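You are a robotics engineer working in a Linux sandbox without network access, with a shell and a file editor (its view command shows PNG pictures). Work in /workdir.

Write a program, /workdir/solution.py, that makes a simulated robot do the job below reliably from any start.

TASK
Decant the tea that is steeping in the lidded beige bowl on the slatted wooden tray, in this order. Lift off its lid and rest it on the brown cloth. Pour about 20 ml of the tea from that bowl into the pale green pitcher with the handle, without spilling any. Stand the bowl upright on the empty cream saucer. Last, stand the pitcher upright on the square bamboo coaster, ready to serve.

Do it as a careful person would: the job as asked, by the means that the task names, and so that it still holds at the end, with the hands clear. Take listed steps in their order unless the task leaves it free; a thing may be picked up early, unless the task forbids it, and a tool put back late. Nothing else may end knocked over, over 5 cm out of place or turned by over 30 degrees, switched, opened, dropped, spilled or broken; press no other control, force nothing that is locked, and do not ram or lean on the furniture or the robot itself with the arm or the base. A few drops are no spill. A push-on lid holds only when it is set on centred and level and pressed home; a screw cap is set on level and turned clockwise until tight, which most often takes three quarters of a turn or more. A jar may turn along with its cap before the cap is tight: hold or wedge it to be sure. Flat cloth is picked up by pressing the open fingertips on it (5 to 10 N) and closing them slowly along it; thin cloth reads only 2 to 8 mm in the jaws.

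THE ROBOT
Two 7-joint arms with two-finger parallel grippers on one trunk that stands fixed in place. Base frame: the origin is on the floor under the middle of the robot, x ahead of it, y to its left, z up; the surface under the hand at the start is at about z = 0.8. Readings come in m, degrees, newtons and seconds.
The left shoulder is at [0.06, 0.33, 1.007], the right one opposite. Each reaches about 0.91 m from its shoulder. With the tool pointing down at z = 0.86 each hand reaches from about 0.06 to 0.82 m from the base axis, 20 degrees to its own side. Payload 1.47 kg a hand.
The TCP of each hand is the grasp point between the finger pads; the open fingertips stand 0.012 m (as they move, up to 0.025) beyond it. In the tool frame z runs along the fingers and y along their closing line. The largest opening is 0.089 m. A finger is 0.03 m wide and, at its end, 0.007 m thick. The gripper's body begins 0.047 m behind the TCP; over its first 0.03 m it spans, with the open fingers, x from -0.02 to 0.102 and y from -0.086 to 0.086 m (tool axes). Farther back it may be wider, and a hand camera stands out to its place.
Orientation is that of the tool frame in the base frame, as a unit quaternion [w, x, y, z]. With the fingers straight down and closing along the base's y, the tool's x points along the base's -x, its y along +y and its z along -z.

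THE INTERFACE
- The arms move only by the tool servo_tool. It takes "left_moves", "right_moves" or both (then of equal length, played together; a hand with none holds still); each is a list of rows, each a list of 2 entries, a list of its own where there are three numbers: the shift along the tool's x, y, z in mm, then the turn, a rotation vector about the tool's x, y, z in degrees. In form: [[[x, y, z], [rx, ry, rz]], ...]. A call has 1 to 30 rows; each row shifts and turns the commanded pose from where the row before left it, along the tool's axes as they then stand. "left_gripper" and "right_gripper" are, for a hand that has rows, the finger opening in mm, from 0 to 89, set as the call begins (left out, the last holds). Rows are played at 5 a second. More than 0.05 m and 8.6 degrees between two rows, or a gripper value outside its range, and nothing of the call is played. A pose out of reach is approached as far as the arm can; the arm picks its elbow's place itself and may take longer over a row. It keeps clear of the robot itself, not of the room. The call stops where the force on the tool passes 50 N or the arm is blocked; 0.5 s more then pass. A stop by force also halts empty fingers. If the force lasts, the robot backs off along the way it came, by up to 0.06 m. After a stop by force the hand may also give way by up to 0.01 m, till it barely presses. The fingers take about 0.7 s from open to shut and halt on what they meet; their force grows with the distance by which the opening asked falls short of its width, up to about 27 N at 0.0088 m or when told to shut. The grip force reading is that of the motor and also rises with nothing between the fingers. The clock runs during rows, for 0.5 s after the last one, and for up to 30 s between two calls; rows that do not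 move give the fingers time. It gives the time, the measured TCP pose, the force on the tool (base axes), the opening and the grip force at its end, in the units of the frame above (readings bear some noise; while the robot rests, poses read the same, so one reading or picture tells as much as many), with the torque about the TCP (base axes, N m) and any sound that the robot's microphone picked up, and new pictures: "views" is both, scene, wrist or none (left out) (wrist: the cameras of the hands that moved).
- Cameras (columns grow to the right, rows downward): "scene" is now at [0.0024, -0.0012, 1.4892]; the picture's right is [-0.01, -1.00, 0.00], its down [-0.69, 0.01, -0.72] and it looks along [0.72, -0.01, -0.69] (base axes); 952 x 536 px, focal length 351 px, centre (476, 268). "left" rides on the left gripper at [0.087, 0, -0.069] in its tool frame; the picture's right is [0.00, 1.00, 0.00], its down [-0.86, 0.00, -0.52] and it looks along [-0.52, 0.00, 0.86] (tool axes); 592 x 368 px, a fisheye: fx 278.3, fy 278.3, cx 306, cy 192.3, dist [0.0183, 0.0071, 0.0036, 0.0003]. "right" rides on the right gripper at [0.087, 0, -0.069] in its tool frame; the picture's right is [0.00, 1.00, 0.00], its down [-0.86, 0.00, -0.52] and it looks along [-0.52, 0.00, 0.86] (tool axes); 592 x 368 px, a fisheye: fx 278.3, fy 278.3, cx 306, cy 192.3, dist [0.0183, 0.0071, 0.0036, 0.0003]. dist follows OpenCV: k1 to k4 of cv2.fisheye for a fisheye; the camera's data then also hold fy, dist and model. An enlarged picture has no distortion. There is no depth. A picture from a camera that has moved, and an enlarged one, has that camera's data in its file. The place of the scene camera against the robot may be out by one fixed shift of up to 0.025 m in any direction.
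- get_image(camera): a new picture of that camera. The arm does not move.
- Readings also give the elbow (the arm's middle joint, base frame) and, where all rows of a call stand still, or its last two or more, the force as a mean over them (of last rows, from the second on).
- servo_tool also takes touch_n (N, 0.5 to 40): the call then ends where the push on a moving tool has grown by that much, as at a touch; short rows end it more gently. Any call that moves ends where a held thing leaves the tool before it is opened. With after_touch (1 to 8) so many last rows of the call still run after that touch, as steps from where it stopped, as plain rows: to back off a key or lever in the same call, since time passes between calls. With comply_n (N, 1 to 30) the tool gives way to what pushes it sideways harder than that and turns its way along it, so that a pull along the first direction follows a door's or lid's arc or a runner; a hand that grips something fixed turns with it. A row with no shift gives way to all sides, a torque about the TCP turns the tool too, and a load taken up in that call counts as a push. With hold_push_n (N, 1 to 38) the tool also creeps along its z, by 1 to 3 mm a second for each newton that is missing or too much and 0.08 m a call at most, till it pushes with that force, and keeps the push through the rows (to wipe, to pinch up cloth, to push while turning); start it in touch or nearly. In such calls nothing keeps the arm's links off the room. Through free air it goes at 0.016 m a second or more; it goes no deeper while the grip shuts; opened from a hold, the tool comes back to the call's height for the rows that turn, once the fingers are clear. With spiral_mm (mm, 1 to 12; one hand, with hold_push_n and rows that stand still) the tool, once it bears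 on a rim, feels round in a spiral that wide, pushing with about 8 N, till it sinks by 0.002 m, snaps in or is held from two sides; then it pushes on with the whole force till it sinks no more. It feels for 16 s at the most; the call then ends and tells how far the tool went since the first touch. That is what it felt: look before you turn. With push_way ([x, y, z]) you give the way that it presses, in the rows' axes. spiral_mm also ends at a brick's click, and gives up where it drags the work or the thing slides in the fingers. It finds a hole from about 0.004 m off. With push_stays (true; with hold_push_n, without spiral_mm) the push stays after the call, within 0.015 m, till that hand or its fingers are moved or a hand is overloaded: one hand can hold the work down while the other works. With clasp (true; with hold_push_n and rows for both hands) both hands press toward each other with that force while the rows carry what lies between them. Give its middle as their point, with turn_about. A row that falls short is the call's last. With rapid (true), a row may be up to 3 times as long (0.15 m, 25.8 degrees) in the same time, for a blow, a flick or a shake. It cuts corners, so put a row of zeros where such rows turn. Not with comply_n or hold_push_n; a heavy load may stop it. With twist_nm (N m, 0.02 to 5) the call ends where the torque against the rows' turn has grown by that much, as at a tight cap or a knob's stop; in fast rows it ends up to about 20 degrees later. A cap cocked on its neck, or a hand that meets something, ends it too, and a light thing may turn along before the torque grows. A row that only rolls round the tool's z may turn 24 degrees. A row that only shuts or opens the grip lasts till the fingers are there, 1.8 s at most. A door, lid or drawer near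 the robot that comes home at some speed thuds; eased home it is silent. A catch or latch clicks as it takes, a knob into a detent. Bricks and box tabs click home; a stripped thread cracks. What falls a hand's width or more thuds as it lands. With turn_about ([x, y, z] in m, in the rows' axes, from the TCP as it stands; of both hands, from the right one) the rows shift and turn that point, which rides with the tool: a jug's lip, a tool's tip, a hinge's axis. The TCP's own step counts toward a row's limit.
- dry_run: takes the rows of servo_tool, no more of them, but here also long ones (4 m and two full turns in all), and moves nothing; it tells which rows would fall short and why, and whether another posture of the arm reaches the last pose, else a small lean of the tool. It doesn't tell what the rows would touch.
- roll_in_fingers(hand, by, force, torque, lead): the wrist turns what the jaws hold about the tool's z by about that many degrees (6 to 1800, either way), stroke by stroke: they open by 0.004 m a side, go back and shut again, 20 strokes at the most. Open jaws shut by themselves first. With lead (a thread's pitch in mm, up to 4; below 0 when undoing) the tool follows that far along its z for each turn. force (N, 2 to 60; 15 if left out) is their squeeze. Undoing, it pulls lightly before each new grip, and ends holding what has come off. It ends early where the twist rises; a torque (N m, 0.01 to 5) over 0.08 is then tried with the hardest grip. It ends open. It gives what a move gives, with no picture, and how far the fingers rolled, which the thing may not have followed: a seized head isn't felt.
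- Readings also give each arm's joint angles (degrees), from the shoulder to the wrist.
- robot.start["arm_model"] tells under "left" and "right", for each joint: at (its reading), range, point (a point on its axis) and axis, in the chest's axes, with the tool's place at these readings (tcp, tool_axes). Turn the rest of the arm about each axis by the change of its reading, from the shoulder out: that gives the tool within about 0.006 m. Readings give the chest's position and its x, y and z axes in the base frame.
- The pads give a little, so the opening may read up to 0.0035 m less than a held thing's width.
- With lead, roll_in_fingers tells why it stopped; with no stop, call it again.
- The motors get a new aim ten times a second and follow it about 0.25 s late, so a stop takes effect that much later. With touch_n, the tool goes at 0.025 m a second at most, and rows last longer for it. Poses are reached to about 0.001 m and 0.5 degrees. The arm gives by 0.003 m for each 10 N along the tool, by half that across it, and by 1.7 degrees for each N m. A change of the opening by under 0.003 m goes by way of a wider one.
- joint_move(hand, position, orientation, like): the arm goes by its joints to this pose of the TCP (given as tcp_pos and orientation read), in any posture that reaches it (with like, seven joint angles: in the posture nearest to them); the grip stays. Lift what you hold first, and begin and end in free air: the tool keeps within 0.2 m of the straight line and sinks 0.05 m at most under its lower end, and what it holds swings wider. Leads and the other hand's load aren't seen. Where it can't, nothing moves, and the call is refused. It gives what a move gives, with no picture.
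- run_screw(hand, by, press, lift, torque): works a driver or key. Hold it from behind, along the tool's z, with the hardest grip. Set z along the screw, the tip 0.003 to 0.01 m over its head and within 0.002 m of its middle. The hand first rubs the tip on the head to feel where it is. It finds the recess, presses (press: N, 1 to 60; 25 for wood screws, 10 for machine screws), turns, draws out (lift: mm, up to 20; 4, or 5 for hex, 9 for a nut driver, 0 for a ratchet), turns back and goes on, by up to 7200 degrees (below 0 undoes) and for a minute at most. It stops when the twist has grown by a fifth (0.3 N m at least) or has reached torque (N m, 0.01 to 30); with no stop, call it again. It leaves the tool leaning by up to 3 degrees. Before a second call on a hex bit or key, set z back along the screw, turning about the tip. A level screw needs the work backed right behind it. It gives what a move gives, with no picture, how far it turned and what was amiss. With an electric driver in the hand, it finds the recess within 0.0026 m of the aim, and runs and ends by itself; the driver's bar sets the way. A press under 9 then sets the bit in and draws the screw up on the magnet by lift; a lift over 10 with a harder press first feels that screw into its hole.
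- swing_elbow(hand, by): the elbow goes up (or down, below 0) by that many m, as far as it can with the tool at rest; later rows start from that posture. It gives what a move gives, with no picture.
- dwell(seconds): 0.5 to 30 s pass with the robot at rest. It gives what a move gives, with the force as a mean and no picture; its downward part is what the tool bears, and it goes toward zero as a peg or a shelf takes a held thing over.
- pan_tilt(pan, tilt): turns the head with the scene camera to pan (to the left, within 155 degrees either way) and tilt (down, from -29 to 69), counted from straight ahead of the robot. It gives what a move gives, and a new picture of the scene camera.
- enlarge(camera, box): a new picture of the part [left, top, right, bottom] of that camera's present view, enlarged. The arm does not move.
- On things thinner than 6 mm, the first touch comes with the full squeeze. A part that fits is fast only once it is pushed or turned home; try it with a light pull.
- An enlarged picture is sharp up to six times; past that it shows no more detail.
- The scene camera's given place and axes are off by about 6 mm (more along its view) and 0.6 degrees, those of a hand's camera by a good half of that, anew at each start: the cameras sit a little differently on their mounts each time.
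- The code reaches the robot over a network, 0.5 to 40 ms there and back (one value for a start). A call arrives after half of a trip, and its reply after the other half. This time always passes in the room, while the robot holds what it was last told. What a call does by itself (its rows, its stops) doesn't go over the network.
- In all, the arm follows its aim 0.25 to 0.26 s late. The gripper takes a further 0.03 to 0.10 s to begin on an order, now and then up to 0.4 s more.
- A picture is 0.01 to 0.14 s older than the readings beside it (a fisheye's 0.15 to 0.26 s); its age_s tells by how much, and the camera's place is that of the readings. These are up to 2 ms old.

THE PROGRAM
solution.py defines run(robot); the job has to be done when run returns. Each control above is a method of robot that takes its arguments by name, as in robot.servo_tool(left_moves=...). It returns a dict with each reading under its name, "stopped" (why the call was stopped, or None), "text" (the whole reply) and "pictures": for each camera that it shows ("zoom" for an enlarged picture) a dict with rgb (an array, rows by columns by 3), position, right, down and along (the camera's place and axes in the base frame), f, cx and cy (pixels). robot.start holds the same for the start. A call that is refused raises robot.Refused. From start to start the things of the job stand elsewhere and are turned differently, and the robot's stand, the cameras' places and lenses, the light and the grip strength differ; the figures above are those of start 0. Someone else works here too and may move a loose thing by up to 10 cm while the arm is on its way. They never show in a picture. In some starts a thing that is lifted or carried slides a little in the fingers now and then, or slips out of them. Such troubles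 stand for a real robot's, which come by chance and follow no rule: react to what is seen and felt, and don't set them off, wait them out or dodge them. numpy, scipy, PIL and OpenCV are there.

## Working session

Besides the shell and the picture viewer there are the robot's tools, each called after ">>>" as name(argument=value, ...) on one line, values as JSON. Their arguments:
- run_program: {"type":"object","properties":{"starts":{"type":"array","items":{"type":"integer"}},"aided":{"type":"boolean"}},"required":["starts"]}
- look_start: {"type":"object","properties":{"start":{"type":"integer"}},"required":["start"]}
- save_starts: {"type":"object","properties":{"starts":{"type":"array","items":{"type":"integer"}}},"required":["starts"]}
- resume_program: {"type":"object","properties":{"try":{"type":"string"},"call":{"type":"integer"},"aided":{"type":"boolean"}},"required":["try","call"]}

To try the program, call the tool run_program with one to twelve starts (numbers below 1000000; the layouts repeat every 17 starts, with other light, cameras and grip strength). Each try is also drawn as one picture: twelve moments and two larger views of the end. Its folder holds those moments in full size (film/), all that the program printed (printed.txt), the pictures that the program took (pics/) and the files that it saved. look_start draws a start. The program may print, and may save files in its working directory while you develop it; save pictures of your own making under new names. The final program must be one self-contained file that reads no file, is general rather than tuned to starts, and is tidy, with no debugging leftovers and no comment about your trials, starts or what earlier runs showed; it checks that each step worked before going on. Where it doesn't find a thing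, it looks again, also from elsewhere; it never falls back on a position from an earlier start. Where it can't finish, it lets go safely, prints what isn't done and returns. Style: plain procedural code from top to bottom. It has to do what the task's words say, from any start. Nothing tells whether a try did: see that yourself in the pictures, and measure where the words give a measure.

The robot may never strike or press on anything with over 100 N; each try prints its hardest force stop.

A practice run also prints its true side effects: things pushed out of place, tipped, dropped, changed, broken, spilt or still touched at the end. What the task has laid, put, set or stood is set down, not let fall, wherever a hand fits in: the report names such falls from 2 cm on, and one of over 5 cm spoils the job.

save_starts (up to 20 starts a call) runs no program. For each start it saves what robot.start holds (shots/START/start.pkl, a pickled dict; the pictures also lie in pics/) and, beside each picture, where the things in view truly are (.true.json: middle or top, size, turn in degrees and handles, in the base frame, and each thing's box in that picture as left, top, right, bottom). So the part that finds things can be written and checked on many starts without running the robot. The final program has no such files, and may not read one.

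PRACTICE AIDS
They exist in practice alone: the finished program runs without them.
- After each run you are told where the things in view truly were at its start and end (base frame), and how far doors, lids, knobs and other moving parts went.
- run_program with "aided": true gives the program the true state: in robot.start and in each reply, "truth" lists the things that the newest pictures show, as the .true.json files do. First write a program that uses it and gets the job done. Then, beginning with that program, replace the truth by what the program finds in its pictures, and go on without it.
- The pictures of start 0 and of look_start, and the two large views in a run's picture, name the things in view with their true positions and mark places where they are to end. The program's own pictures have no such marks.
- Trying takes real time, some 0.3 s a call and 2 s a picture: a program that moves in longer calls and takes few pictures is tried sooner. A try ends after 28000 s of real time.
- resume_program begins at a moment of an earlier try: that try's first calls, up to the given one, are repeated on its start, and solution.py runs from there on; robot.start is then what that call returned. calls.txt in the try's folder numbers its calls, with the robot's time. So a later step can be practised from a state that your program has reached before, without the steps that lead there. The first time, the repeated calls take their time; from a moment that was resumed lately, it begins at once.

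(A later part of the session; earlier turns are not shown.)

View /workdir/dev/sheet0.png

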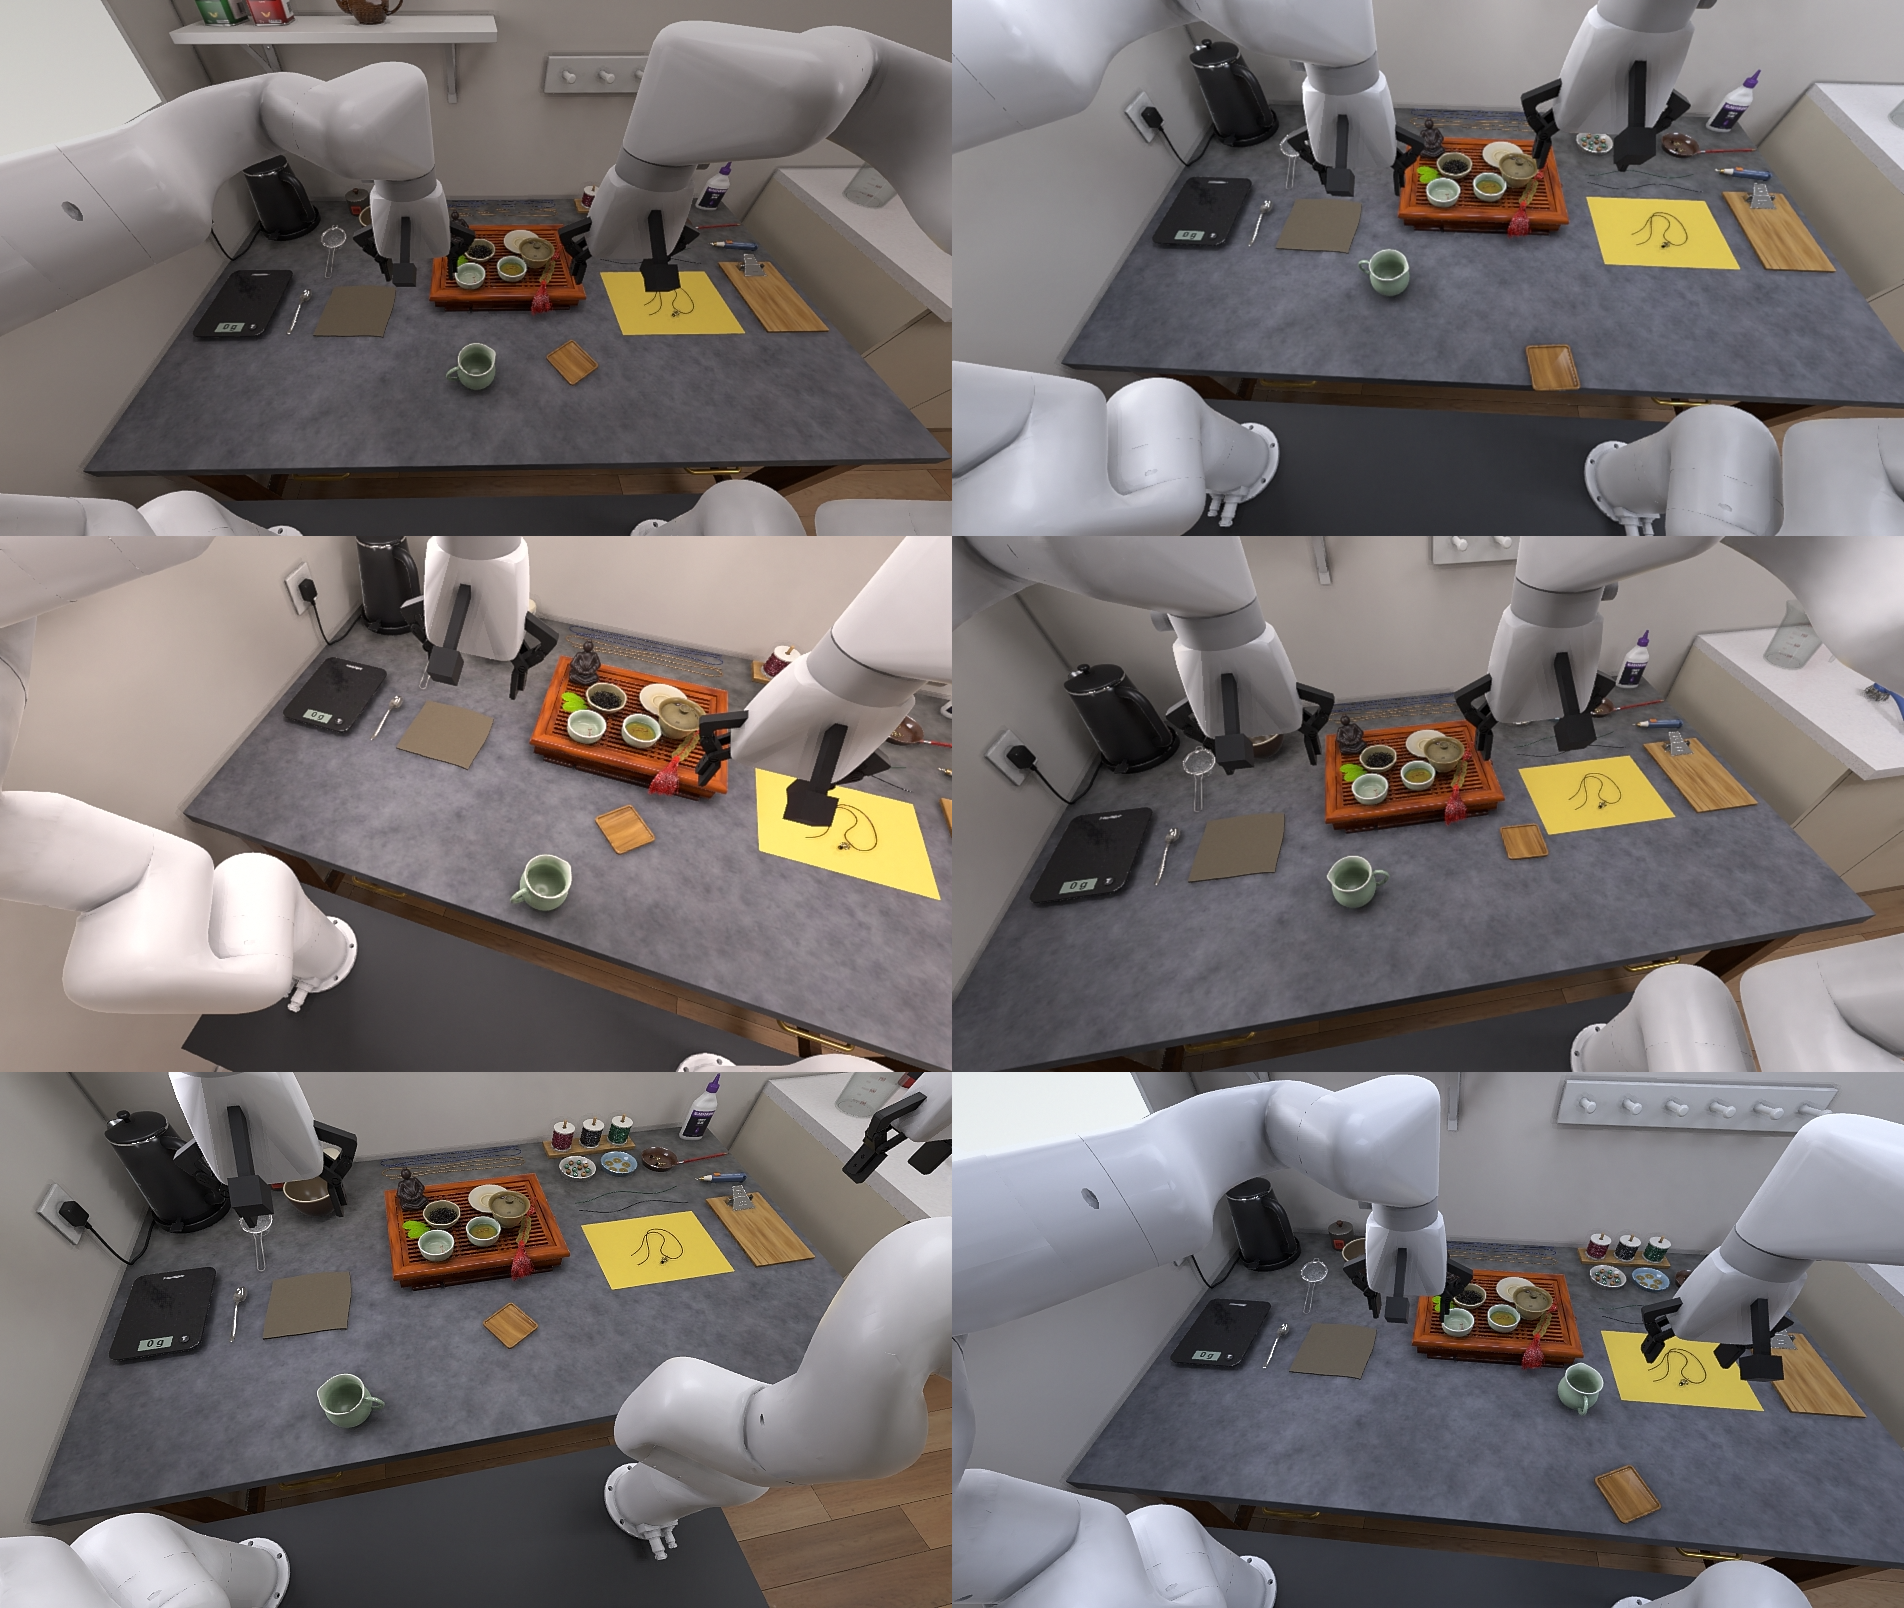

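View /workdir/dev/sheet6.png

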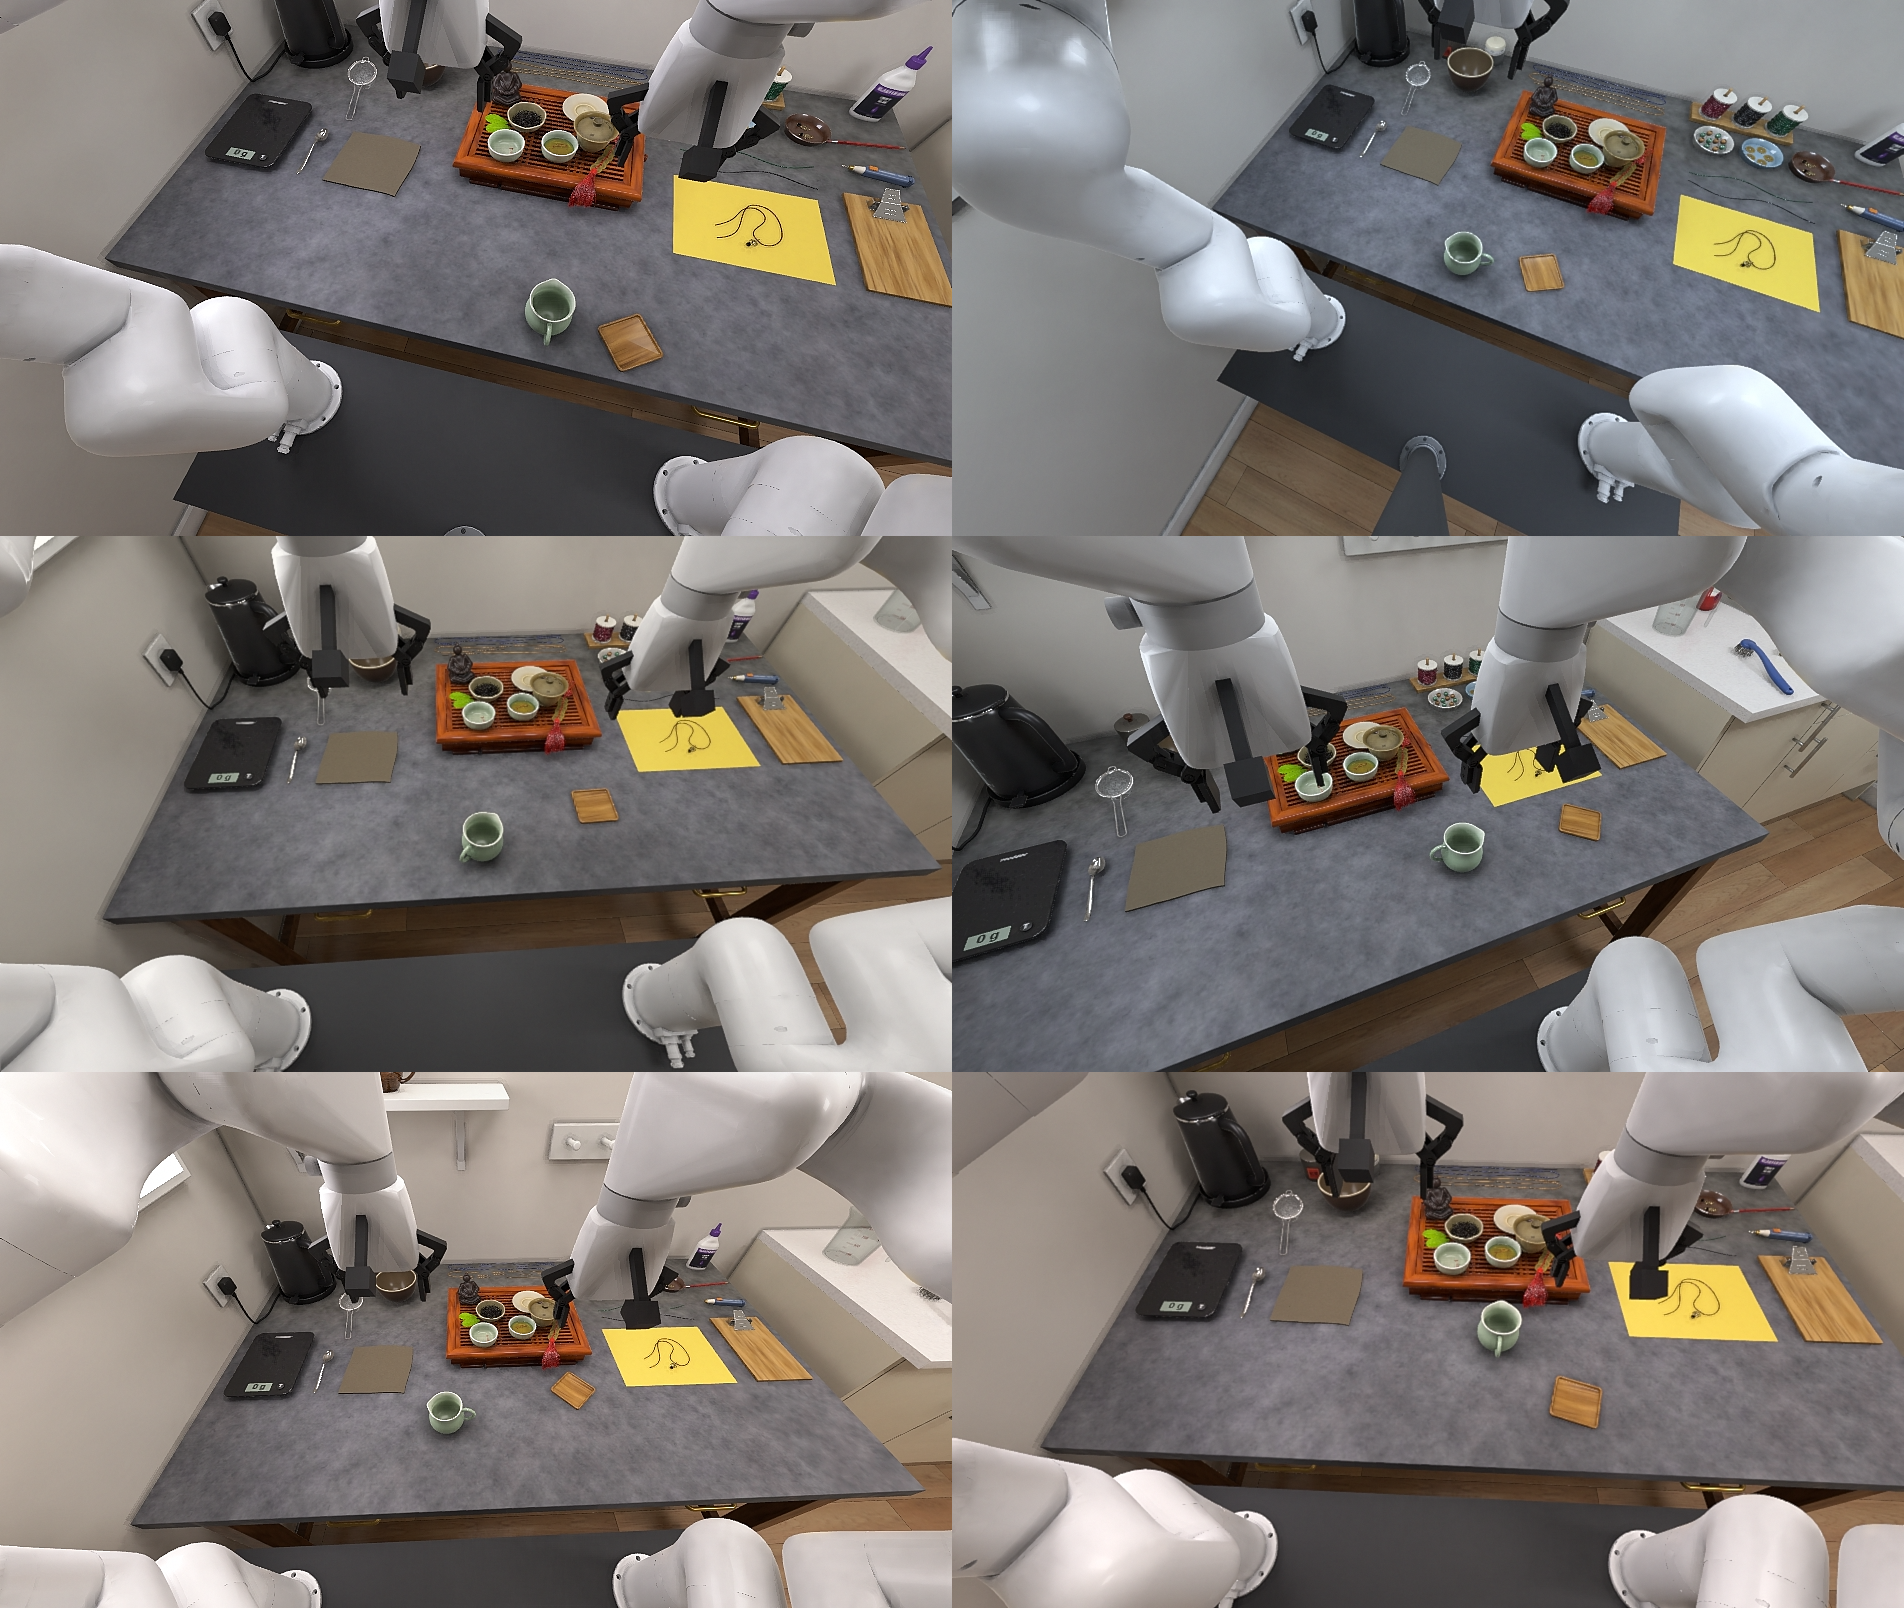

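```bash
cd /workdir; cat > dev/lib0.py <<'E'
import numpy as np, cv2, pickle
from scipy.spatial.transform import Rotation as Rot
def R_of(q): return Rot.from_quat([q[1],q[2],q[3],q[0]]).as_matrix()
def q_of(R):
    x,y,z,w=Rot.from_matrix(R).as_quat(); return [float(w),float(x),float(y),float(z)]
def tool(yaw,pitch):
    "fingers point along heading yaw, pitch degrees below level; camera on top"
    a,p=np.radians(yaw),np.radians(pitch)
    z=np.array([np.cos(a)*np.cos(p),np.sin(a)*np.cos(p),-np.sin(p)])
    x=np.array([np.cos(a)*np.sin(p),np.sin(a)*np.sin(p),np.cos(p)])
    return np.column_stack([x,np.cross(z,x),z])
S={}
def pose(h): return np.array(S['r'][h+'_tcp_pos']),R_of(S['r'][h+'_orientation'])
def rows_to(p0,R0,p1,R1,step=0.04,turn=8):
    rv=Rot.from_matrix(R0.T@R1).as_rotvec()
    n=int(max(1,np.ceil(np.linalg.norm(p1-p0)/step),np.ceil(np.degrees(np.linalg.norm(rv))/turn)))
    rows=[];R=R0
    for i in range(n):
        rows.append([(R.T@(p1-p0)/n*1000).tolist(),np.degrees(rv/n).tolist()])
        R=R@Rot.from_rotvec(rv/n).as_matrix()
    return rows
def go(robot,h,p,R,step=0.04,turn=8,grip=None,**kw):
    p0,R0=pose(h)
    rows=rows_to(p0,R0,np.array(p,float),R,step,turn)
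    for i in range(0,len(rows),30):
        a={h+'_moves':rows[i:i+30]}
        if grip is not None: a[h+'_gripper']=grip
        S['r']=robot.servo_tool(**a,**kw)
        if S['r']['stopped']: print('stopped',S['r']['stopped']); break
    p1,R1=pose(h)
    print(h,'to',np.round(p,4),'err',np.round((p1-p)*1000,1),round(np.degrees(Rot.from_matrix(R1.T@R).magnitude()),2),S['r'][h+'_joint angles'],S['r'][h+'_force'],S['r'][h+'_width'])
    return S['r']
def save(name,pic):
    pickle.dump(pic,open(name+'.pkl','wb'))
E
cat dev/lib0.py > solution.py; cat >> solution.py <<'E'
def proj(pic,P):
    d=np.array(P)-pic['position']; x,y,z=d@pic['right'],d@pic['down'],d@pic['along']
    if pic.get('model')=='fisheye':
        r=np.hypot(x,y); t=np.arctan2(r,z); k=pic['dist']; td=t*(1+k[0]*t**2+k[1]*t**4+k[2]*t**6+k[3]*t**8)
        return pic['cx']+pic['f']*td*x/r,pic['cy']+pic['fy']*td*y/r
    return pic['cx']+pic['f']*x/z,pic['cy']+pic['f']*y/z
def zoom(robot,cam,pic,P,w,name):
    u,v=proj(pic,P)
    r=robot.enlarge(camera=cam,box=[int(u-w),int(v-w*.75),int(u+w),int(v+w*.75)])
    z=r['pictures']['zoom']; print(name,{a:(b.shape if a=='rgb' else b) for a,b in z.items()}); save(name,z)
def run(robot):
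    S['r']=robot.start
    print(robot.start.get('truth'))
    r=robot.pan_tilt(pan=-10,tilt=44); S['r']=r
    print(r['text'])
    go(robot,'left',[0.35,0.35,1.12],tool(180,90))
    go(robot,'right',[0.35,-0.5,1.12],tool(180,90))
    r=robot.get_image(camera='scene'); pic=r['pictures']['scene']
    zoom(robot,'scene',pic,[0.68,-0.15,0.87],60,'s_bowl')
    zoom(robot,'scene',pic,[0.37,-0.0,0.84],60,'s_pit')
    r=go(robot,'right',[0.60,-0.177,1.02],tool(180,90),views='wrist')
    zoom(robot,'right',r['pictures']['right'],[0.68,-0.17,0.89],110,'w_bowl')
    r=go(robot,'right',[0.40,-0.0,1.0],tool(180,90),views='wrist')
    zoom(robot,'right',r['pictures']['right'],[0.37,0,0.84],110,'w_pit')
    r=go(robot,'right',[0.45,-0.3,1.1],tool(180,90))
    for yaw,p in [(0,45),(30,45),(60,45),(90,45),(0,20),(30,20),(60,20),(90,20),(0,0),(60,0)]:
        p0,R0=pose('right')
        rows=rows_to(p0,R0,np.array([0.674,-0.177,0.89]),tool(yaw,p),0.5,60)
        print(yaw,p,robot.dry_run(right_moves=rows))
E
```

```text
(no output)
```

>>> run_program(starts=[0], aided=true)

```text
start 0: the program ran to its end; ended at 13 s after 21 calls; force stops 0; side effects: none; picture: runs/002_start0/film.png
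truly, at the start (base frame, m): gaiwan lid middle [0.674, -0.177, 0.909], turned -90.0 degrees; tea cloth middle [0.563, 0.282, 0.803]; gaiwan bowl middle [0.674, -0.177, 0.878], turned -90.0 degrees; tea pitcher middle [0.37, -0.004, 0.837], turned 112.0 degrees; gaiwan saucer middle [0.756, -0.153, 0.857], turned -90.0 degrees; bamboo coaster middle [0.407, -0.232, 0.804], turned 33.0 degrees; tea cup middle [0.61, -0.005, 0.866], turned -90.0 degrees; third tassel lock tip middle [0.536, -0.176, 0.842], turned to 0.1 degrees (shut -80.0, open 80.0); second tassel lock tip middle [0.537, -0.169, 0.843], turned to 0.1 degrees (shut -80.0, open 80.0); fourth tassel lock tip middle [0.538, -0.184, 0.842], turned to 0.0 degrees (shut -80.0, open 80.0); fifth tassel lock tip middle [0.538, -0.191, 0.84], turned to 0.0 degrees (shut -80.0, open 80.0); first tassel lock tip middle [0.535, -0.161, 0.841], turned to 1.1 degrees (shut -80.0, open 80.0); fourth tassel lock middle [0.568, -0.187, 0.858], turned to -0.1 degrees (shut -80.0, open 80.0); third tassel lock middle [0.568, -0.182, 0.858], turned to -0.1 degrees (shut -80.0, open 80.0); fifth tassel lock middle [0.568, -0.191, 0.857], turned to -0.1 degrees (shut -80.0, open 80.0); second tassel lock middle [0.569, -0.178, 0.858], turned to -0.1 degrees (shut -80.0, open 80.0)
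truly, at the end (base frame, m): gaiwan lid middle [0.674, -0.177, 0.909], turned -90.0 degrees; tea cloth middle [0.563, 0.282, 0.803]; gaiwan bowl middle [0.674, -0.177, 0.878], turned -90.0 degrees; tea pitcher middle [0.37, -0.004, 0.837], turned 112.0 degrees; gaiwan saucer middle [0.756, -0.153, 0.857], turned -90.0 degrees; bamboo coaster middle [0.407, -0.232, 0.804], turned 33.0 degrees; fifth tassel lock middle [0.568, -0.191, 0.857], turned to -0.1 degrees (shut -80.0, open 80.0); fourth tassel lock middle [0.568, -0.187, 0.858], turned to -0.1 degrees (shut -80.0, open 80.0); third tassel lock middle [0.568, -0.182, 0.858], turned to -0.1 degrees (shut -80.0, open 80.0); fifth tassel lock tip middle [0.538, -0.191, 0.84], turned to 0.0 degrees (shut -80.0, open 80.0); second tassel lock middle [0.569, -0.178, 0.858], turned to -0.1 degrees (shut -80.0, open 80.0); fourth tassel lock tip middle [0.538, -0.184, 0.842], turned to 0.0 degrees (shut -80.0, open 80.0); third tassel lock tip middle [0.536, -0.176, 0.842], turned to 0.1 degrees (shut -80.0, open 80.0); first tassel lock middle [0.569, -0.173, 0.857], turned to -0.1 degrees (shut -80.0, open 80.0); second tassel lock tip middle [0.537, -0.169, 0.843], turned to 0.1 degrees (shut -80.0, open 80.0); tassel middle [0.595, -0.189, 0.858], turned to 0.0 degrees (shut -70.0, open 70.0)
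truly, parts that move: third tassel lock tip turns from -80 (shut) to 80 (open) degrees: 0.1 at the start, 0.1 to 0.1 on the way, 0.1 at the end; second tassel lock tip turns from -80 (shut) to 80 (open) degrees: 0.1 at the start, 0.1 to 0.1 on the way, 0.1 at the end; fourth tassel lock tip turns from -80 (shut) to 80 (open) degrees: 0 at the start, 0 to 0 on the way, 0 at the end; fifth tassel lock tip turns from -80 (shut) to 80 (open) degrees: 0 at the start, 0 to 0 on the way, 0 at the end; first tassel lock tip turns from -80 (shut) to 80 (open) degrees: 1.1 at the start, 1.1 to 1.1 on the way, 1.1 at the end; fourth tassel lock turns from -80 (shut) to 80 (open) degrees: -0.1 at the start, -0.1 to -0.1 on the way, -0.1 at the end; third tassel lock turns from -80 (shut) to 80 (open) degrees: -0.1 at the start, -0.1 to -0.1 on the way, -0.1 at the end; fifth tassel lock turns from -80 (shut) to 80 (open) degrees: -0.1 at the start, -0.1 to -0.1 on the way, -0.1 at the end
.803], [0.637, 0.196, 0.803]], 'top_z': 0.806}, {'name': 'gaiwan bowl', 'centre': [0.674, -0.177, 0.878], 'size': [0.092, 0.092, 0.057], 'yaw': -90.0, 'tilt': 0, 'foot_top_z': [0.85, 0.906]}, {'name': 'tea pitcher', 'centre': [0.37, -0.004, 0.837], 'size': [0.109, 0.08, 0.074], 'yaw': 112.0, 'tilt': 0, 'foot_top_z': [0.8, 0.874]}, {'name': 'gaiwan saucer', 'centre': [0.756, -0.153, 0.857], 'size': [0.103, 0.103, 0.014], 'yaw': -90.0, 'tilt': 0, 'foot_top_z': [0.85, 0.864]}, {'name': 'bamboo coaster', 'centre': [0.407, -0.232, 0.804], 'size': [0.085, 0.085, 0.008], 'yaw': 33.0, 'tilt': 0, 'foot_top_z': [0.8, 0.808]}, {'name': 'third tassel lock', 'centre': [0.568, -0.182, 0.858], 'moves': 'turns', 'axis': [-0.26, -0.97, 0.0], 'pivot': [0.589, -0.188, 0.859], 'now': -0.1, 'shut_open': [-80.0, 80.0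]}, {'name': 'fifth tassel lock tip', 'centre': [0.538, -0.191, 0.84], 'moves': 'turns', 'axis': [-0.01, -1.0, 0.0], 'pivot': [0.554, -0.192, 0.855], 'now': 0.0, 'shut_open': [-80.0, 80.0]}, {'name': 'second tassel lock', 'centre': [0.569, -0.178, 0.858], 'moves': 'turns', 'axis': [-0.36, -0.93, 0.0], 'pivot': [0.59, -0.186, 0.86], 'now': -0.1, 'shut_open': [-80.0, 80.0]}, {'name': 'fourth tassel lock tip', 'centre': [0.538, -0.184, 0.842], 'moves': 'turns', 'axis': [-0.14, -0.99, 0.0], 'pivot': [0.555, -0.185, 0.857], 'now': 0.0, 'shut_open': [-80.0, 80.0]}, {'name': 'third tassel lock tip', 'centre': [0.536, -0.176, 0.842], 'moves': 'turns', 'axis': [-0.26, -0.97, 0.0], 'pivot': [0.555, -0.179, 0.857], 'now': 0.1, 'shut_open': [-80.0, 80.0]}, {'name': 'first tassel lock', 'centre': [0.569, -0.173, 0.857], 'moves': 'turns', 'axis': [-0.45, -0.89, 0.0], 'pivot': [0.59, -0.183, 0.859], 'now': -0.1, 'shut_open': [-80.0, 80.0]}, {'name': 'second tassel lock tip', 'centre': [0.537, -0.169, 0.843], 'moves': 'turns', 'axis': [-0.36, -0.93, 0.0], 'pivot': [0.556, -0.173, 0.858], 'now': 0.1, 'shut_open': [-80.0, 80.0]}, {'name': 'tassel', 'centre': [0.595, -0.189, 0.858], 'moves': 'turns', 'axis': [-0.26, -0.96, 0.0], 'pivot': [0.604, -0.192, 0.857], 'now': 0.0, 'shut_open': [-70.0, 70.0]}, {'name': 'first tassel lock tip', 'centre': [0.535, -0.161, 0.841], 'moves': 'turns', 'axis': [-0.45, -0.89, 0.0], 'pivot': [0.555, -0.166, 0.856], 'now': 1.1, 'shut_open': [-80.0, 80.0]}, {'name': 'first charm coin', 'centre': [0.613, -0.195, 0.852], 'moves': 'turns', 'axis': [-0.53, -0.85, 0.0], 'pivot': [0.62, -0.199, 0.852], 'now': -0.0, 'shut_open': [-25.0, 25.0]}], 'pictures': {}}
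```

```bash
cd /workdir; ls -R runs/002_start0 | head -60; cut -c1-420 runs/002_start0/printed.txt | tail -n +2; cat runs/002_start0/calls.txt | cut -c1-200 | head
```

```text
runs/002_start0:
calls.txt
film
film.png
pics
printed.txt
s_bowl.pkl
s_pit.pkl
solution.py
w_bowl.pkl
w_pit.pkl

runs/002_start0/film:
00_0s.png
01_0s.png
02_1s.png
03_1s.png
04_1s.png
05_6s.png
06_6s.png
07_13s.png
08_13s.png
09_13s.png
10_13s.png
11_13s.png

runs/002_start0/pics:
000_left.json
000_left.png
000_right.json
000_right.png
000_scene.json
000_scene.png
001_scene.json
001_scene.png
004_scene.json
004_scene.png
005_zoom.json
005_zoom.png
006_zoom.json
006_zoom.png
007_right.json
007_right.png
008_zoom.json
008_zoom.png
009_right.json
009_right.png
010_zoom.json
010_zoom.png
clock: 1.2
left_tcp_pos: [0.3853, 0.0706, 1.1235]
left_orientation: [0.0, 0.0, 1.0, 0.0]
left_force: [-0.3, 0.1, -0.1]
left_ft_torque: [0.01, 0.0, -0.05]
left_width: 0.0888
left_gripper_force: 0.1
left_joint angles: [35.7, -11.1, 2.5, 103.1, 0.5, 88.0, -141.9]
left_elbow: [0.0568, 0.3339, 1.3044]
right_tcp_pos: [0.3343, -0.2037, 1.1668]
right_orientation: [0.0, 0.0, 1.0, 0.0]
right_force: [-0.5, 0.4, 1.1]
right_ft_torque: [0.01, 0.0, -0.04]
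right_width: 0.0889
right_gripper_force: 0.1
right_joint angles: [69.0, -35.9, -26.5, 111.0, -15.5, 101.5, -136.2]
right_elbow: [0.035, -0.4612, 1.2703]
chest position: [0.0, -0.0001, 1.0068]
chest axes: [[1.0, 0.0, 0.0], [0.0, 1.0, 0.0], [0.0, 0.0, 1.0]]
head pan, tilt: [-9.9, 43.9]
left to [0.35 0.35 1.12] err [ 0.6 -0.3  0.2] 0.16 [29.6, -38.6, -21.2, 122.4, -12.9, 94.2, -168.2] [0.1, 0.2, 0.1] 0.0888
right to [ 0.35 -0.5   1.12] err [-0.2 -0.7 -1. ] 0.23 [58.0, -57.8, -45.5, 113.0, -39.7, 109.7, -166.2] [0.0, 0.0, -0.2] 0.0889
s_bowl {'position': array([ 8.0000e-04, -1.8100e-02,  1.4892e+00]), 'right': array([-1.725e-01, -9.850e-01, -1.000e-04]), 'down': array([-0.6832,  0.1197, -0.7203]), 'along': array([ 0.7095, -0.1242, -0.6936]), 'f': 2091.4, 'cx': 452.2, 'cy': 345.4, 'age_s': 0.047, 'rgb': (536, 952, 3)}
s_pit {'position': array([ 8.0000e-04, -1.8100e-02,  1.4892e+00]), 'right': array([-0.1725, -0.985 ,  0.    ]), 'down': array([-0.6832,  0.1197, -0.7203]), 'along': array([ 0.7095, -0.1242, -0.6936]), 'f': 2091.4, 'cx': 720.2, 'cy': -369.2, 'age_s': 0.041, 'rgb': (536, 952, 3)}
right to [ 0.6   -0.177  1.02 ] err [-0.1  1.5  0.6] 0.32 [143.9, -36.2, -106.2, 84.7, -34.7, 85.2, -142.3] [0.9, -0.1, -0.3] 0.0889
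w_bowl {'position': array([ 0.5131, -0.1748,  1.0894]), 'right': array([ 4.0e-04,  1.0e+00, -5.3e-03]), 'down': array([0.8578, 0.0024, 0.514 ]), 'along': array([ 0.514 , -0.0047, -0.8578]), 'f': 662.7, 'cx': 277.8, 'cy': 175.5, 'age_s': 0.211, 'rgb': (592, 592, 3)}
right to [ 0.4 -0.   1. ] err [ 1.1 -3.3 -1.9] 0.34 [137.5, -21.3, -84.0, 111.6, -22.5, 72.1, -118.6] [0.5, -1.0, 0.3] 0.0889
w_pit {'position': array([ 0.3138, -0.0025,  1.0668]), 'right': array([ 0.0038,  1.    , -0.0015]), 'down': array([ 0.8546, -0.0026,  0.5193]), 'along': array([ 0.5193, -0.0033, -0.8546]), 'f': 624.0, 'cx': 286.7, 'cy': 526.6, 'age_s': 0.229, 'rgb': (592, 592, 3)}
right to [ 0.45 -0.3   1.1 ] err [-0.5  3.   0.8] 0.28 [91.8, -46.7, -55.3, 109.2, -37.2, 99.3, -140.1] [-0.6, 0.0, 0.3] 0.0889
0 45 {'stopped': None, 'text': 'right hand would fall short: row 2, 3 (row 2: joint 7 at its end (1 is at the shoulder); short by 0.109 m and 59.0 degrees; another posture of the arm reaches the last pose)', 'right hand would fall short': 'row 2, 3 (row 2: joint 7 at its end (1 is at the shoulder); short by 0.109 m and 59.0 degrees; another posture of the arm reaches the last pose)', 'truth': [{'name': 'gaiwan lid', 
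30 45 {'stopped': None, 'text': 'every row is in reach', 'every row is in reach': '', 'truth': [{'name': 'gaiwan lid', 'centre': [0.674, -0.177, 0.909], 'size': [0.074, 0.074, 0.023], 'yaw': -90.0, 'tilt': 0, 'foot_top_z': [0.898, 0.921], 'handles': [[0.674, -0.177, 0.917]]}, {'name': 'tea cloth', 'centre': [0.563, 0.282, 0.803], 'corners': [[0.642, 0.363, 0.803], [0.485, 0.371, 0.804], [0.479, 0.204, 0.803], [0.637,
60 45 {'stopped': None, 'text': 'every row is in reach', 'every row is in reach': '', 'truth': [{'name': 'gaiwan lid', 'centre': [0.674, -0.177, 0.909], 'size': [0.074, 0.074, 0.023], 'yaw': -90.0, 'tilt': 0, 'foot_top_z': [0.898, 0.921], 'handles': [[0.674, -0.177, 0.917]]}, {'name': 'tea cloth', 'centre': [0.563, 0.282, 0.803], 'corners': [[0.642, 0.363, 0.803], [0.485, 0.371, 0.804], [0.479, 0.204, 0.803], [0.637,
90 45 {'stopped': None, 'text': 'every row is in reach', 'every row is in reach': '', 'truth': [{'name': 'gaiwan lid', 'centre': [0.674, -0.177, 0.909], 'size': [0.074, 0.074, 0.023], 'yaw': -90.0, 'tilt': 0, 'foot_top_z': [0.898, 0.921], 'handles': [[0.674, -0.177, 0.917]]}, {'name': 'tea cloth', 'centre': [0.563, 0.282, 0.803], 'corners': [[0.642, 0.363, 0.803], [0.485, 0.371, 0.804], [0.479, 0.204, 0.803], [0.637,
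0 20 {'stopped': None, 'text': 'every row is in reach', 'every row is in reach': '', 'truth': [{'name': 'gaiwan lid', 'centre': [0.674, -0.177, 0.909], 'size': [0.074, 0.074, 0.023], 'yaw': -90.0, 'tilt': 0, 'foot_top_z': [0.898, 0.921], 'handles': [[0.674, -0.177, 0.917]]}, {'name': 'tea cloth', 'centre': [0.563, 0.282, 0.803], 'corners': [[0.642, 0.363, 0.803], [0.485, 0.371, 0.804], [0.479, 0.204, 0.803], [0.637, 
30 20 {'stopped': None, 'text': 'every row is in reach', 'every row is in reach': '', 'truth': [{'name': 'gaiwan lid', 'centre': [0.674, -0.177, 0.909], 'size': [0.074, 0.074, 0.023], 'yaw': -90.0, 'tilt': 0, 'foot_top_z': [0.898, 0.921], 'handles': [[0.674, -0.177, 0.917]]}, {'name': 'tea cloth', 'centre': [0.563, 0.282, 0.803], 'corners': [[0.642, 0.363, 0.803], [0.485, 0.371, 0.804], [0.479, 0.204, 0.803], [0.637,
60 20 {'stopped': None, 'text': 'every row is in reach', 'every row is in reach': '', 'truth': [{'name': 'gaiwan lid', 'centre': [0.674, -0.177, 0.909], 'size': [0.074, 0.074, 0.023], 'yaw': -90.0, 'tilt': 0, 'foot_top_z': [0.898, 0.921], 'handles': [[0.674, -0.177, 0.917]]}, {'name': 'tea cloth', 'centre': [0.563, 0.282, 0.803], 'corners': [[0.642, 0.363, 0.803], [0.485, 0.371, 0.804], [0.479, 0.204, 0.803], [0.637,
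90 20 {'stopped': None, 'text': 'every row is in reach', 'every row is in reach': '', 'truth': [{'name': 'gaiwan lid', 'centre': [0.674, -0.177, 0.909], 'size': [0.074, 0.074, 0.023], 'yaw': -90.0, 'tilt': 0, 'foot_top_z': [0.898, 0.921], 'handles': [[0.674, -0.177, 0.917]]}, {'name': 'tea cloth', 'centre': [0.563, 0.282, 0.803], 'corners': [[0.642, 0.363, 0.803], [0.485, 0.371, 0.804], [0.479, 0.204, 0.803], [0.637,
0 0 {'stopped': None, 'text': 'every row is in reach', 'every row is in reach': '', 'truth': [{'name': 'gaiwan lid', 'centre': [0.674, -0.177, 0.909], 'size': [0.074, 0.074, 0.023], 'yaw': -90.0, 'tilt': 0, 'foot_top_z': [0.898, 0.921], 'handles': [[0.674, -0.177, 0.917]]}, {'name': 'tea cloth', 'centre': [0.563, 0.282, 0.803], 'corners': [[0.642, 0.363, 0.803], [0.485, 0.371, 0.804], [0.479, 0.204, 0.803], [0.637, 0
60 0 {'stopped': None, 'text': 'every row is in reach', 'every row is in reach': '', 'truth': [{'name': 'gaiwan lid', 'centre': [0.674, -0.177, 0.909], 'size': [0.074, 0.074, 0.023], 'yaw': -90.0, 'tilt': 0, 'foot_top_z': [0.898, 0.921], 'handles': [[0.674, -0.177, 0.917]]}, {'name': 'tea cloth', 'centre': [0.563, 0.282, 0.803], 'corners': [[0.642, 0.363, 0.803], [0.485, 0.371, 0.804], [0.479, 0.204, 0.803], [0.637, 
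1 1.2 s pan_tilt
2 3.4 s servo_tool
3 5.5 s servo_tool
4 5.5 s get_image
5 5.6 s enlarge
6 5.6 s enlarge
7 8.4 s servo_tool
8 8.4 s enlarge
9 10.4 s servo_tool
10 10.4 s enlarge
```

View /workdir/runs/002_start0/pics/005_zoom.png

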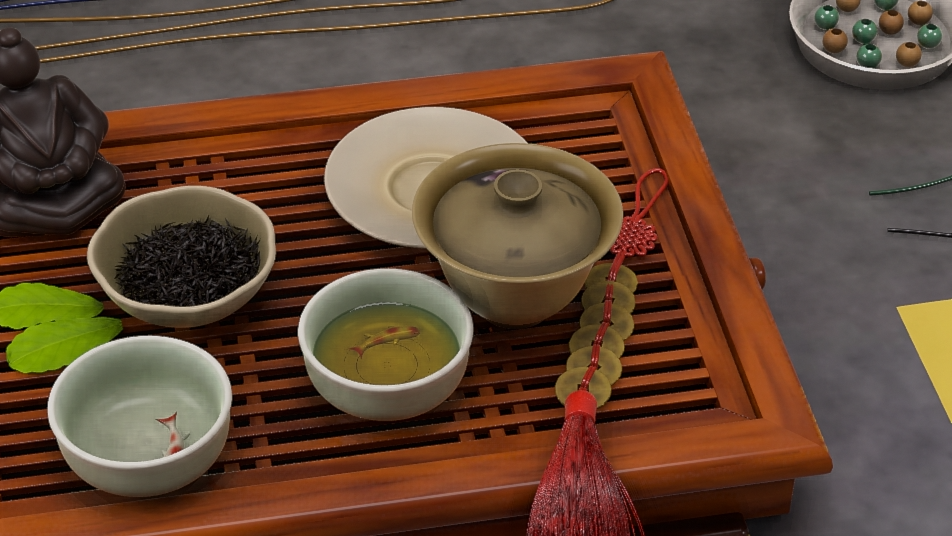

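View /workdir/runs/002_start0/pics/008_zoom.png

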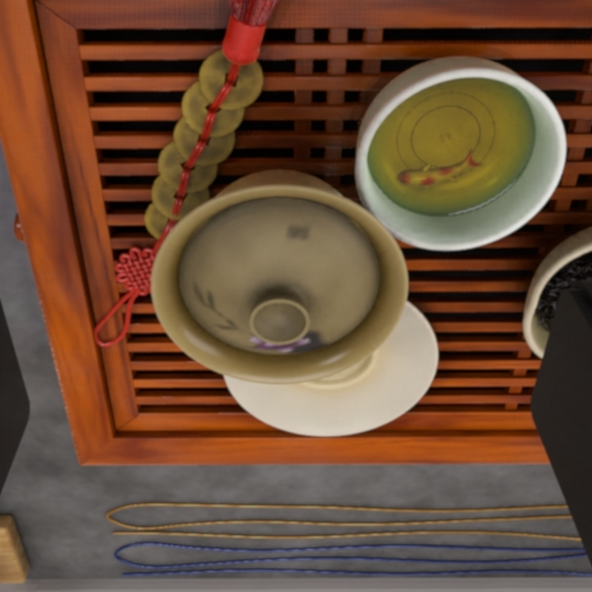

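View /workdir/runs/002_start0/pics/010_zoom.png

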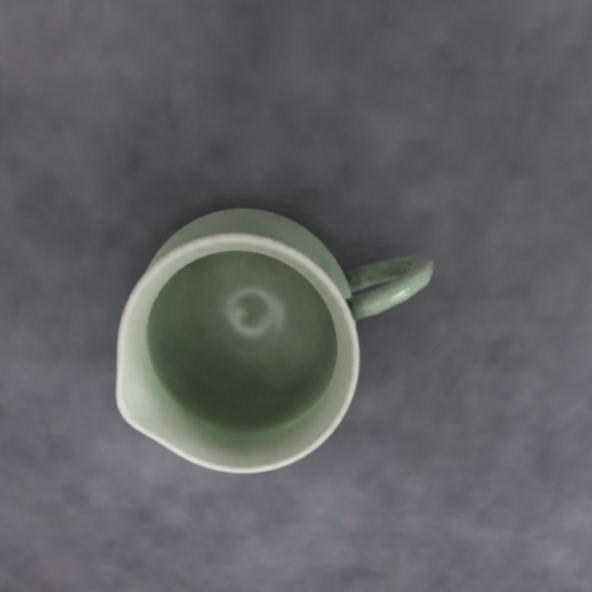

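View /workdir/runs/002_start0/film.png

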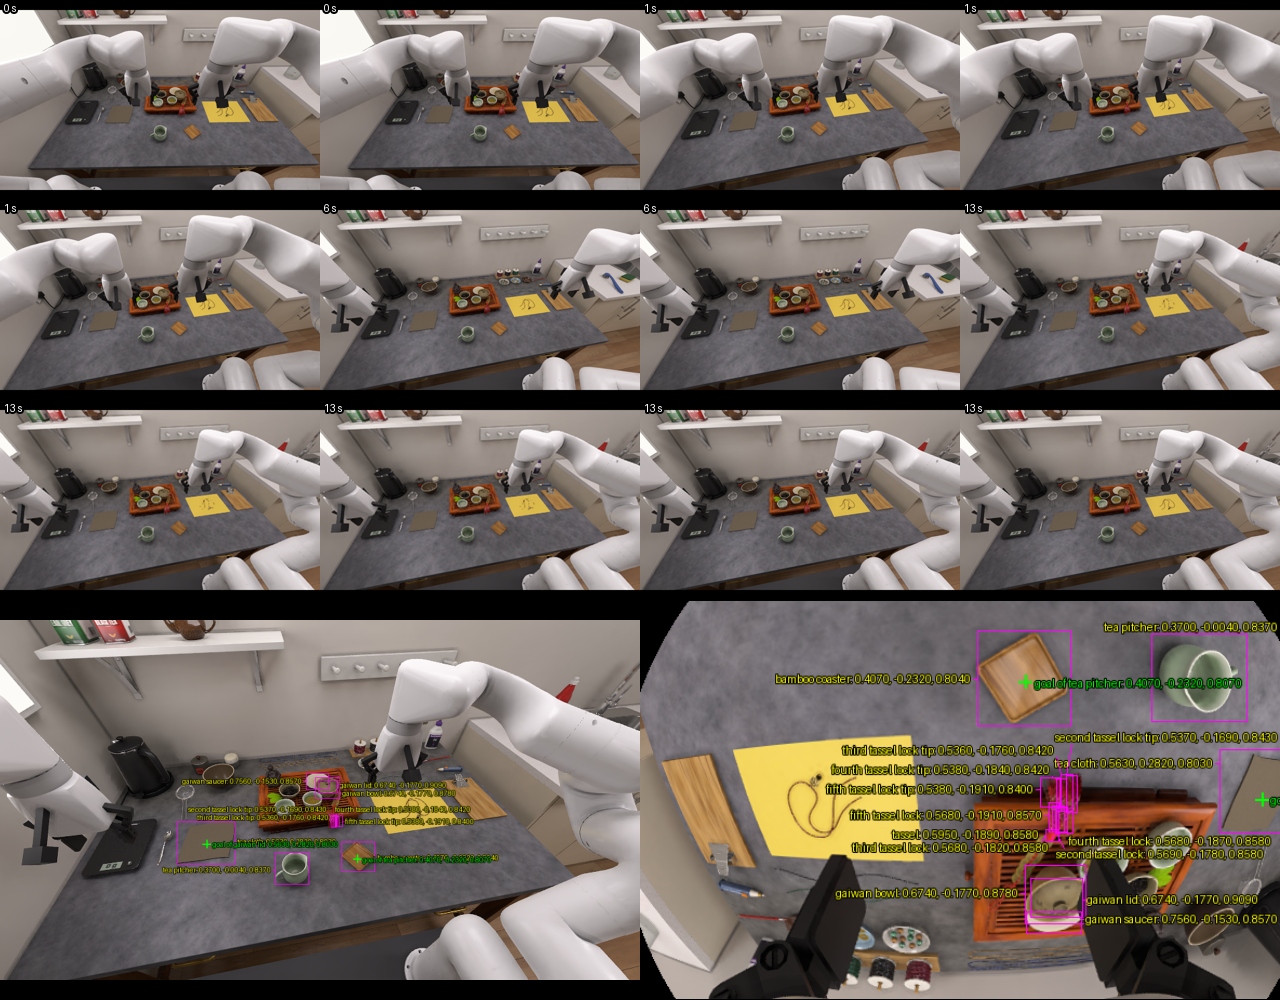

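```bash
cd /workdir; cat >> dev/lib0.py <<'E'
def proj(pic,P):
    d=np.array(P)-pic['position']; x,y,z=d@pic['right'],d@pic['down'],d@pic['along']
    if pic.get('model')=='fisheye':
        r=np.hypot(x,y); t=np.arctan2(r,z); k=pic['dist']; td=t*(1+k[0]*t**2+k[1]*t**4+k[2]*t**6+k[3]*t**8)
        return pic['cx']+pic['f']*td*x/r,pic['cy']+pic['fy']*td*y/r
    return pic['cx']+pic['f']*x/z,pic['cy']+pic['f']*y/z
def campic(robot,cam):
    return robot.get_image(camera=cam)['pictures'][cam]
def zoom(robot,cam,P,half,name,pic=None):
    pic=pic or campic(robot,cam)
    u,v=proj(pic,P); w=half*pic['f']/np.linalg.norm(np.array(P)-pic['position'])
    H,W=pic['rgb'].shape[:2]; h=w*(H/W if cam=='scene' else 1)
    r=robot.enlarge(camera=cam,box=[int(max(0,u-w)),int(max(0,v-h)),int(min(W,u+w)),int(min(H,v+h))])
    z=r['pictures']['zoom']; z['read']={k:v for k,v in S['r'].items() if k not in('pictures','text')}; z['truth']=r.get('truth'); save(name,z); cv2.imwrite(name+'.png',z['rgb'][:,:,::-1])
    return z
def truth(r,name):
    for t in r.get('truth',[]):
        if t['name']==name: return t
def hold(robot,h,n=3,grip=None,**kw):
    a={h+'_moves':[[[0,0,0],[0,0,0]]]*n}
    if grip is not None: a[h+'_gripper']=grip
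    S['r']=r=robot.servo_tool(**a,**kw)
    print('hold',{k:v for k,v in r.items() if k.startswith(h) and 'joint' not in k and 'elbow' not in k})
    return r
E
cat dev/lib0.py > solution.py; cat >> solution.py <<'E'
def run(robot):
    S['r']=robot.start
    S['r']=robot.pan_tilt(pan=-10,tilt=44)
    B=np.array([0.674,-0.177,0.88])
    go(robot,'left',[0.40,0.25,1.12],tool(-90,90))
    go(robot,'right',[0.45,-0.35,1.12],tool(90,90))
    R=tool(70,10)
    go(robot,'right',B-0.13*R[:,2]+[0,0,0.1],R)
    go(robot,'right',B-0.13*R[:,2]+[0,0,0.0],R)
    hold(robot,'right')
    zoom(robot,'right',B,0.07,'side1')
    zoom(robot,'scene',pose('right')[0]-0.06*R[:,2],0.2,'grip_top')
    go(robot,'right',[0.45,-0.12,1.0],tool(45,0))
    go(robot,'left',[0.42,0.10,1.1],tool(-45,30))
    hold(robot,'right')
    zoom(robot,'left',pose('right')[0]-0.04*tool(45,0)[:,2],0.12,'grip_a')
    go(robot,'right',[0.45,-0.12,1.1],tool(90,90))
    go(robot,'left',[0.45,0.12,1.05],tool(-90,0))
    hold(robot,'right')
    zoom(robot,'left',pose('right')[0]+[0,0,0.04],0.09,'grip_b')
    hold(robot,'right',5,20)
    zoom(robot,'left',pose('right')[0]+[0,0,0.04],0.09,'grip_c')
    go(robot,'right',[0.45,-0.12,1.1],tool(0,90),grip=76)
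    hold(robot,'right')
    zoom(robot,'left',pose('right')[0]+[0,0,0.04],0.09,'grip_d')
    for s in (1,5,30,30,30):
        r=robot.dwell(seconds=s); print(s,{k:v for k,v in r.items() if 'force' in k or 'torque' in k})
    print(r['text'])
E
```

```text
(no output)
```

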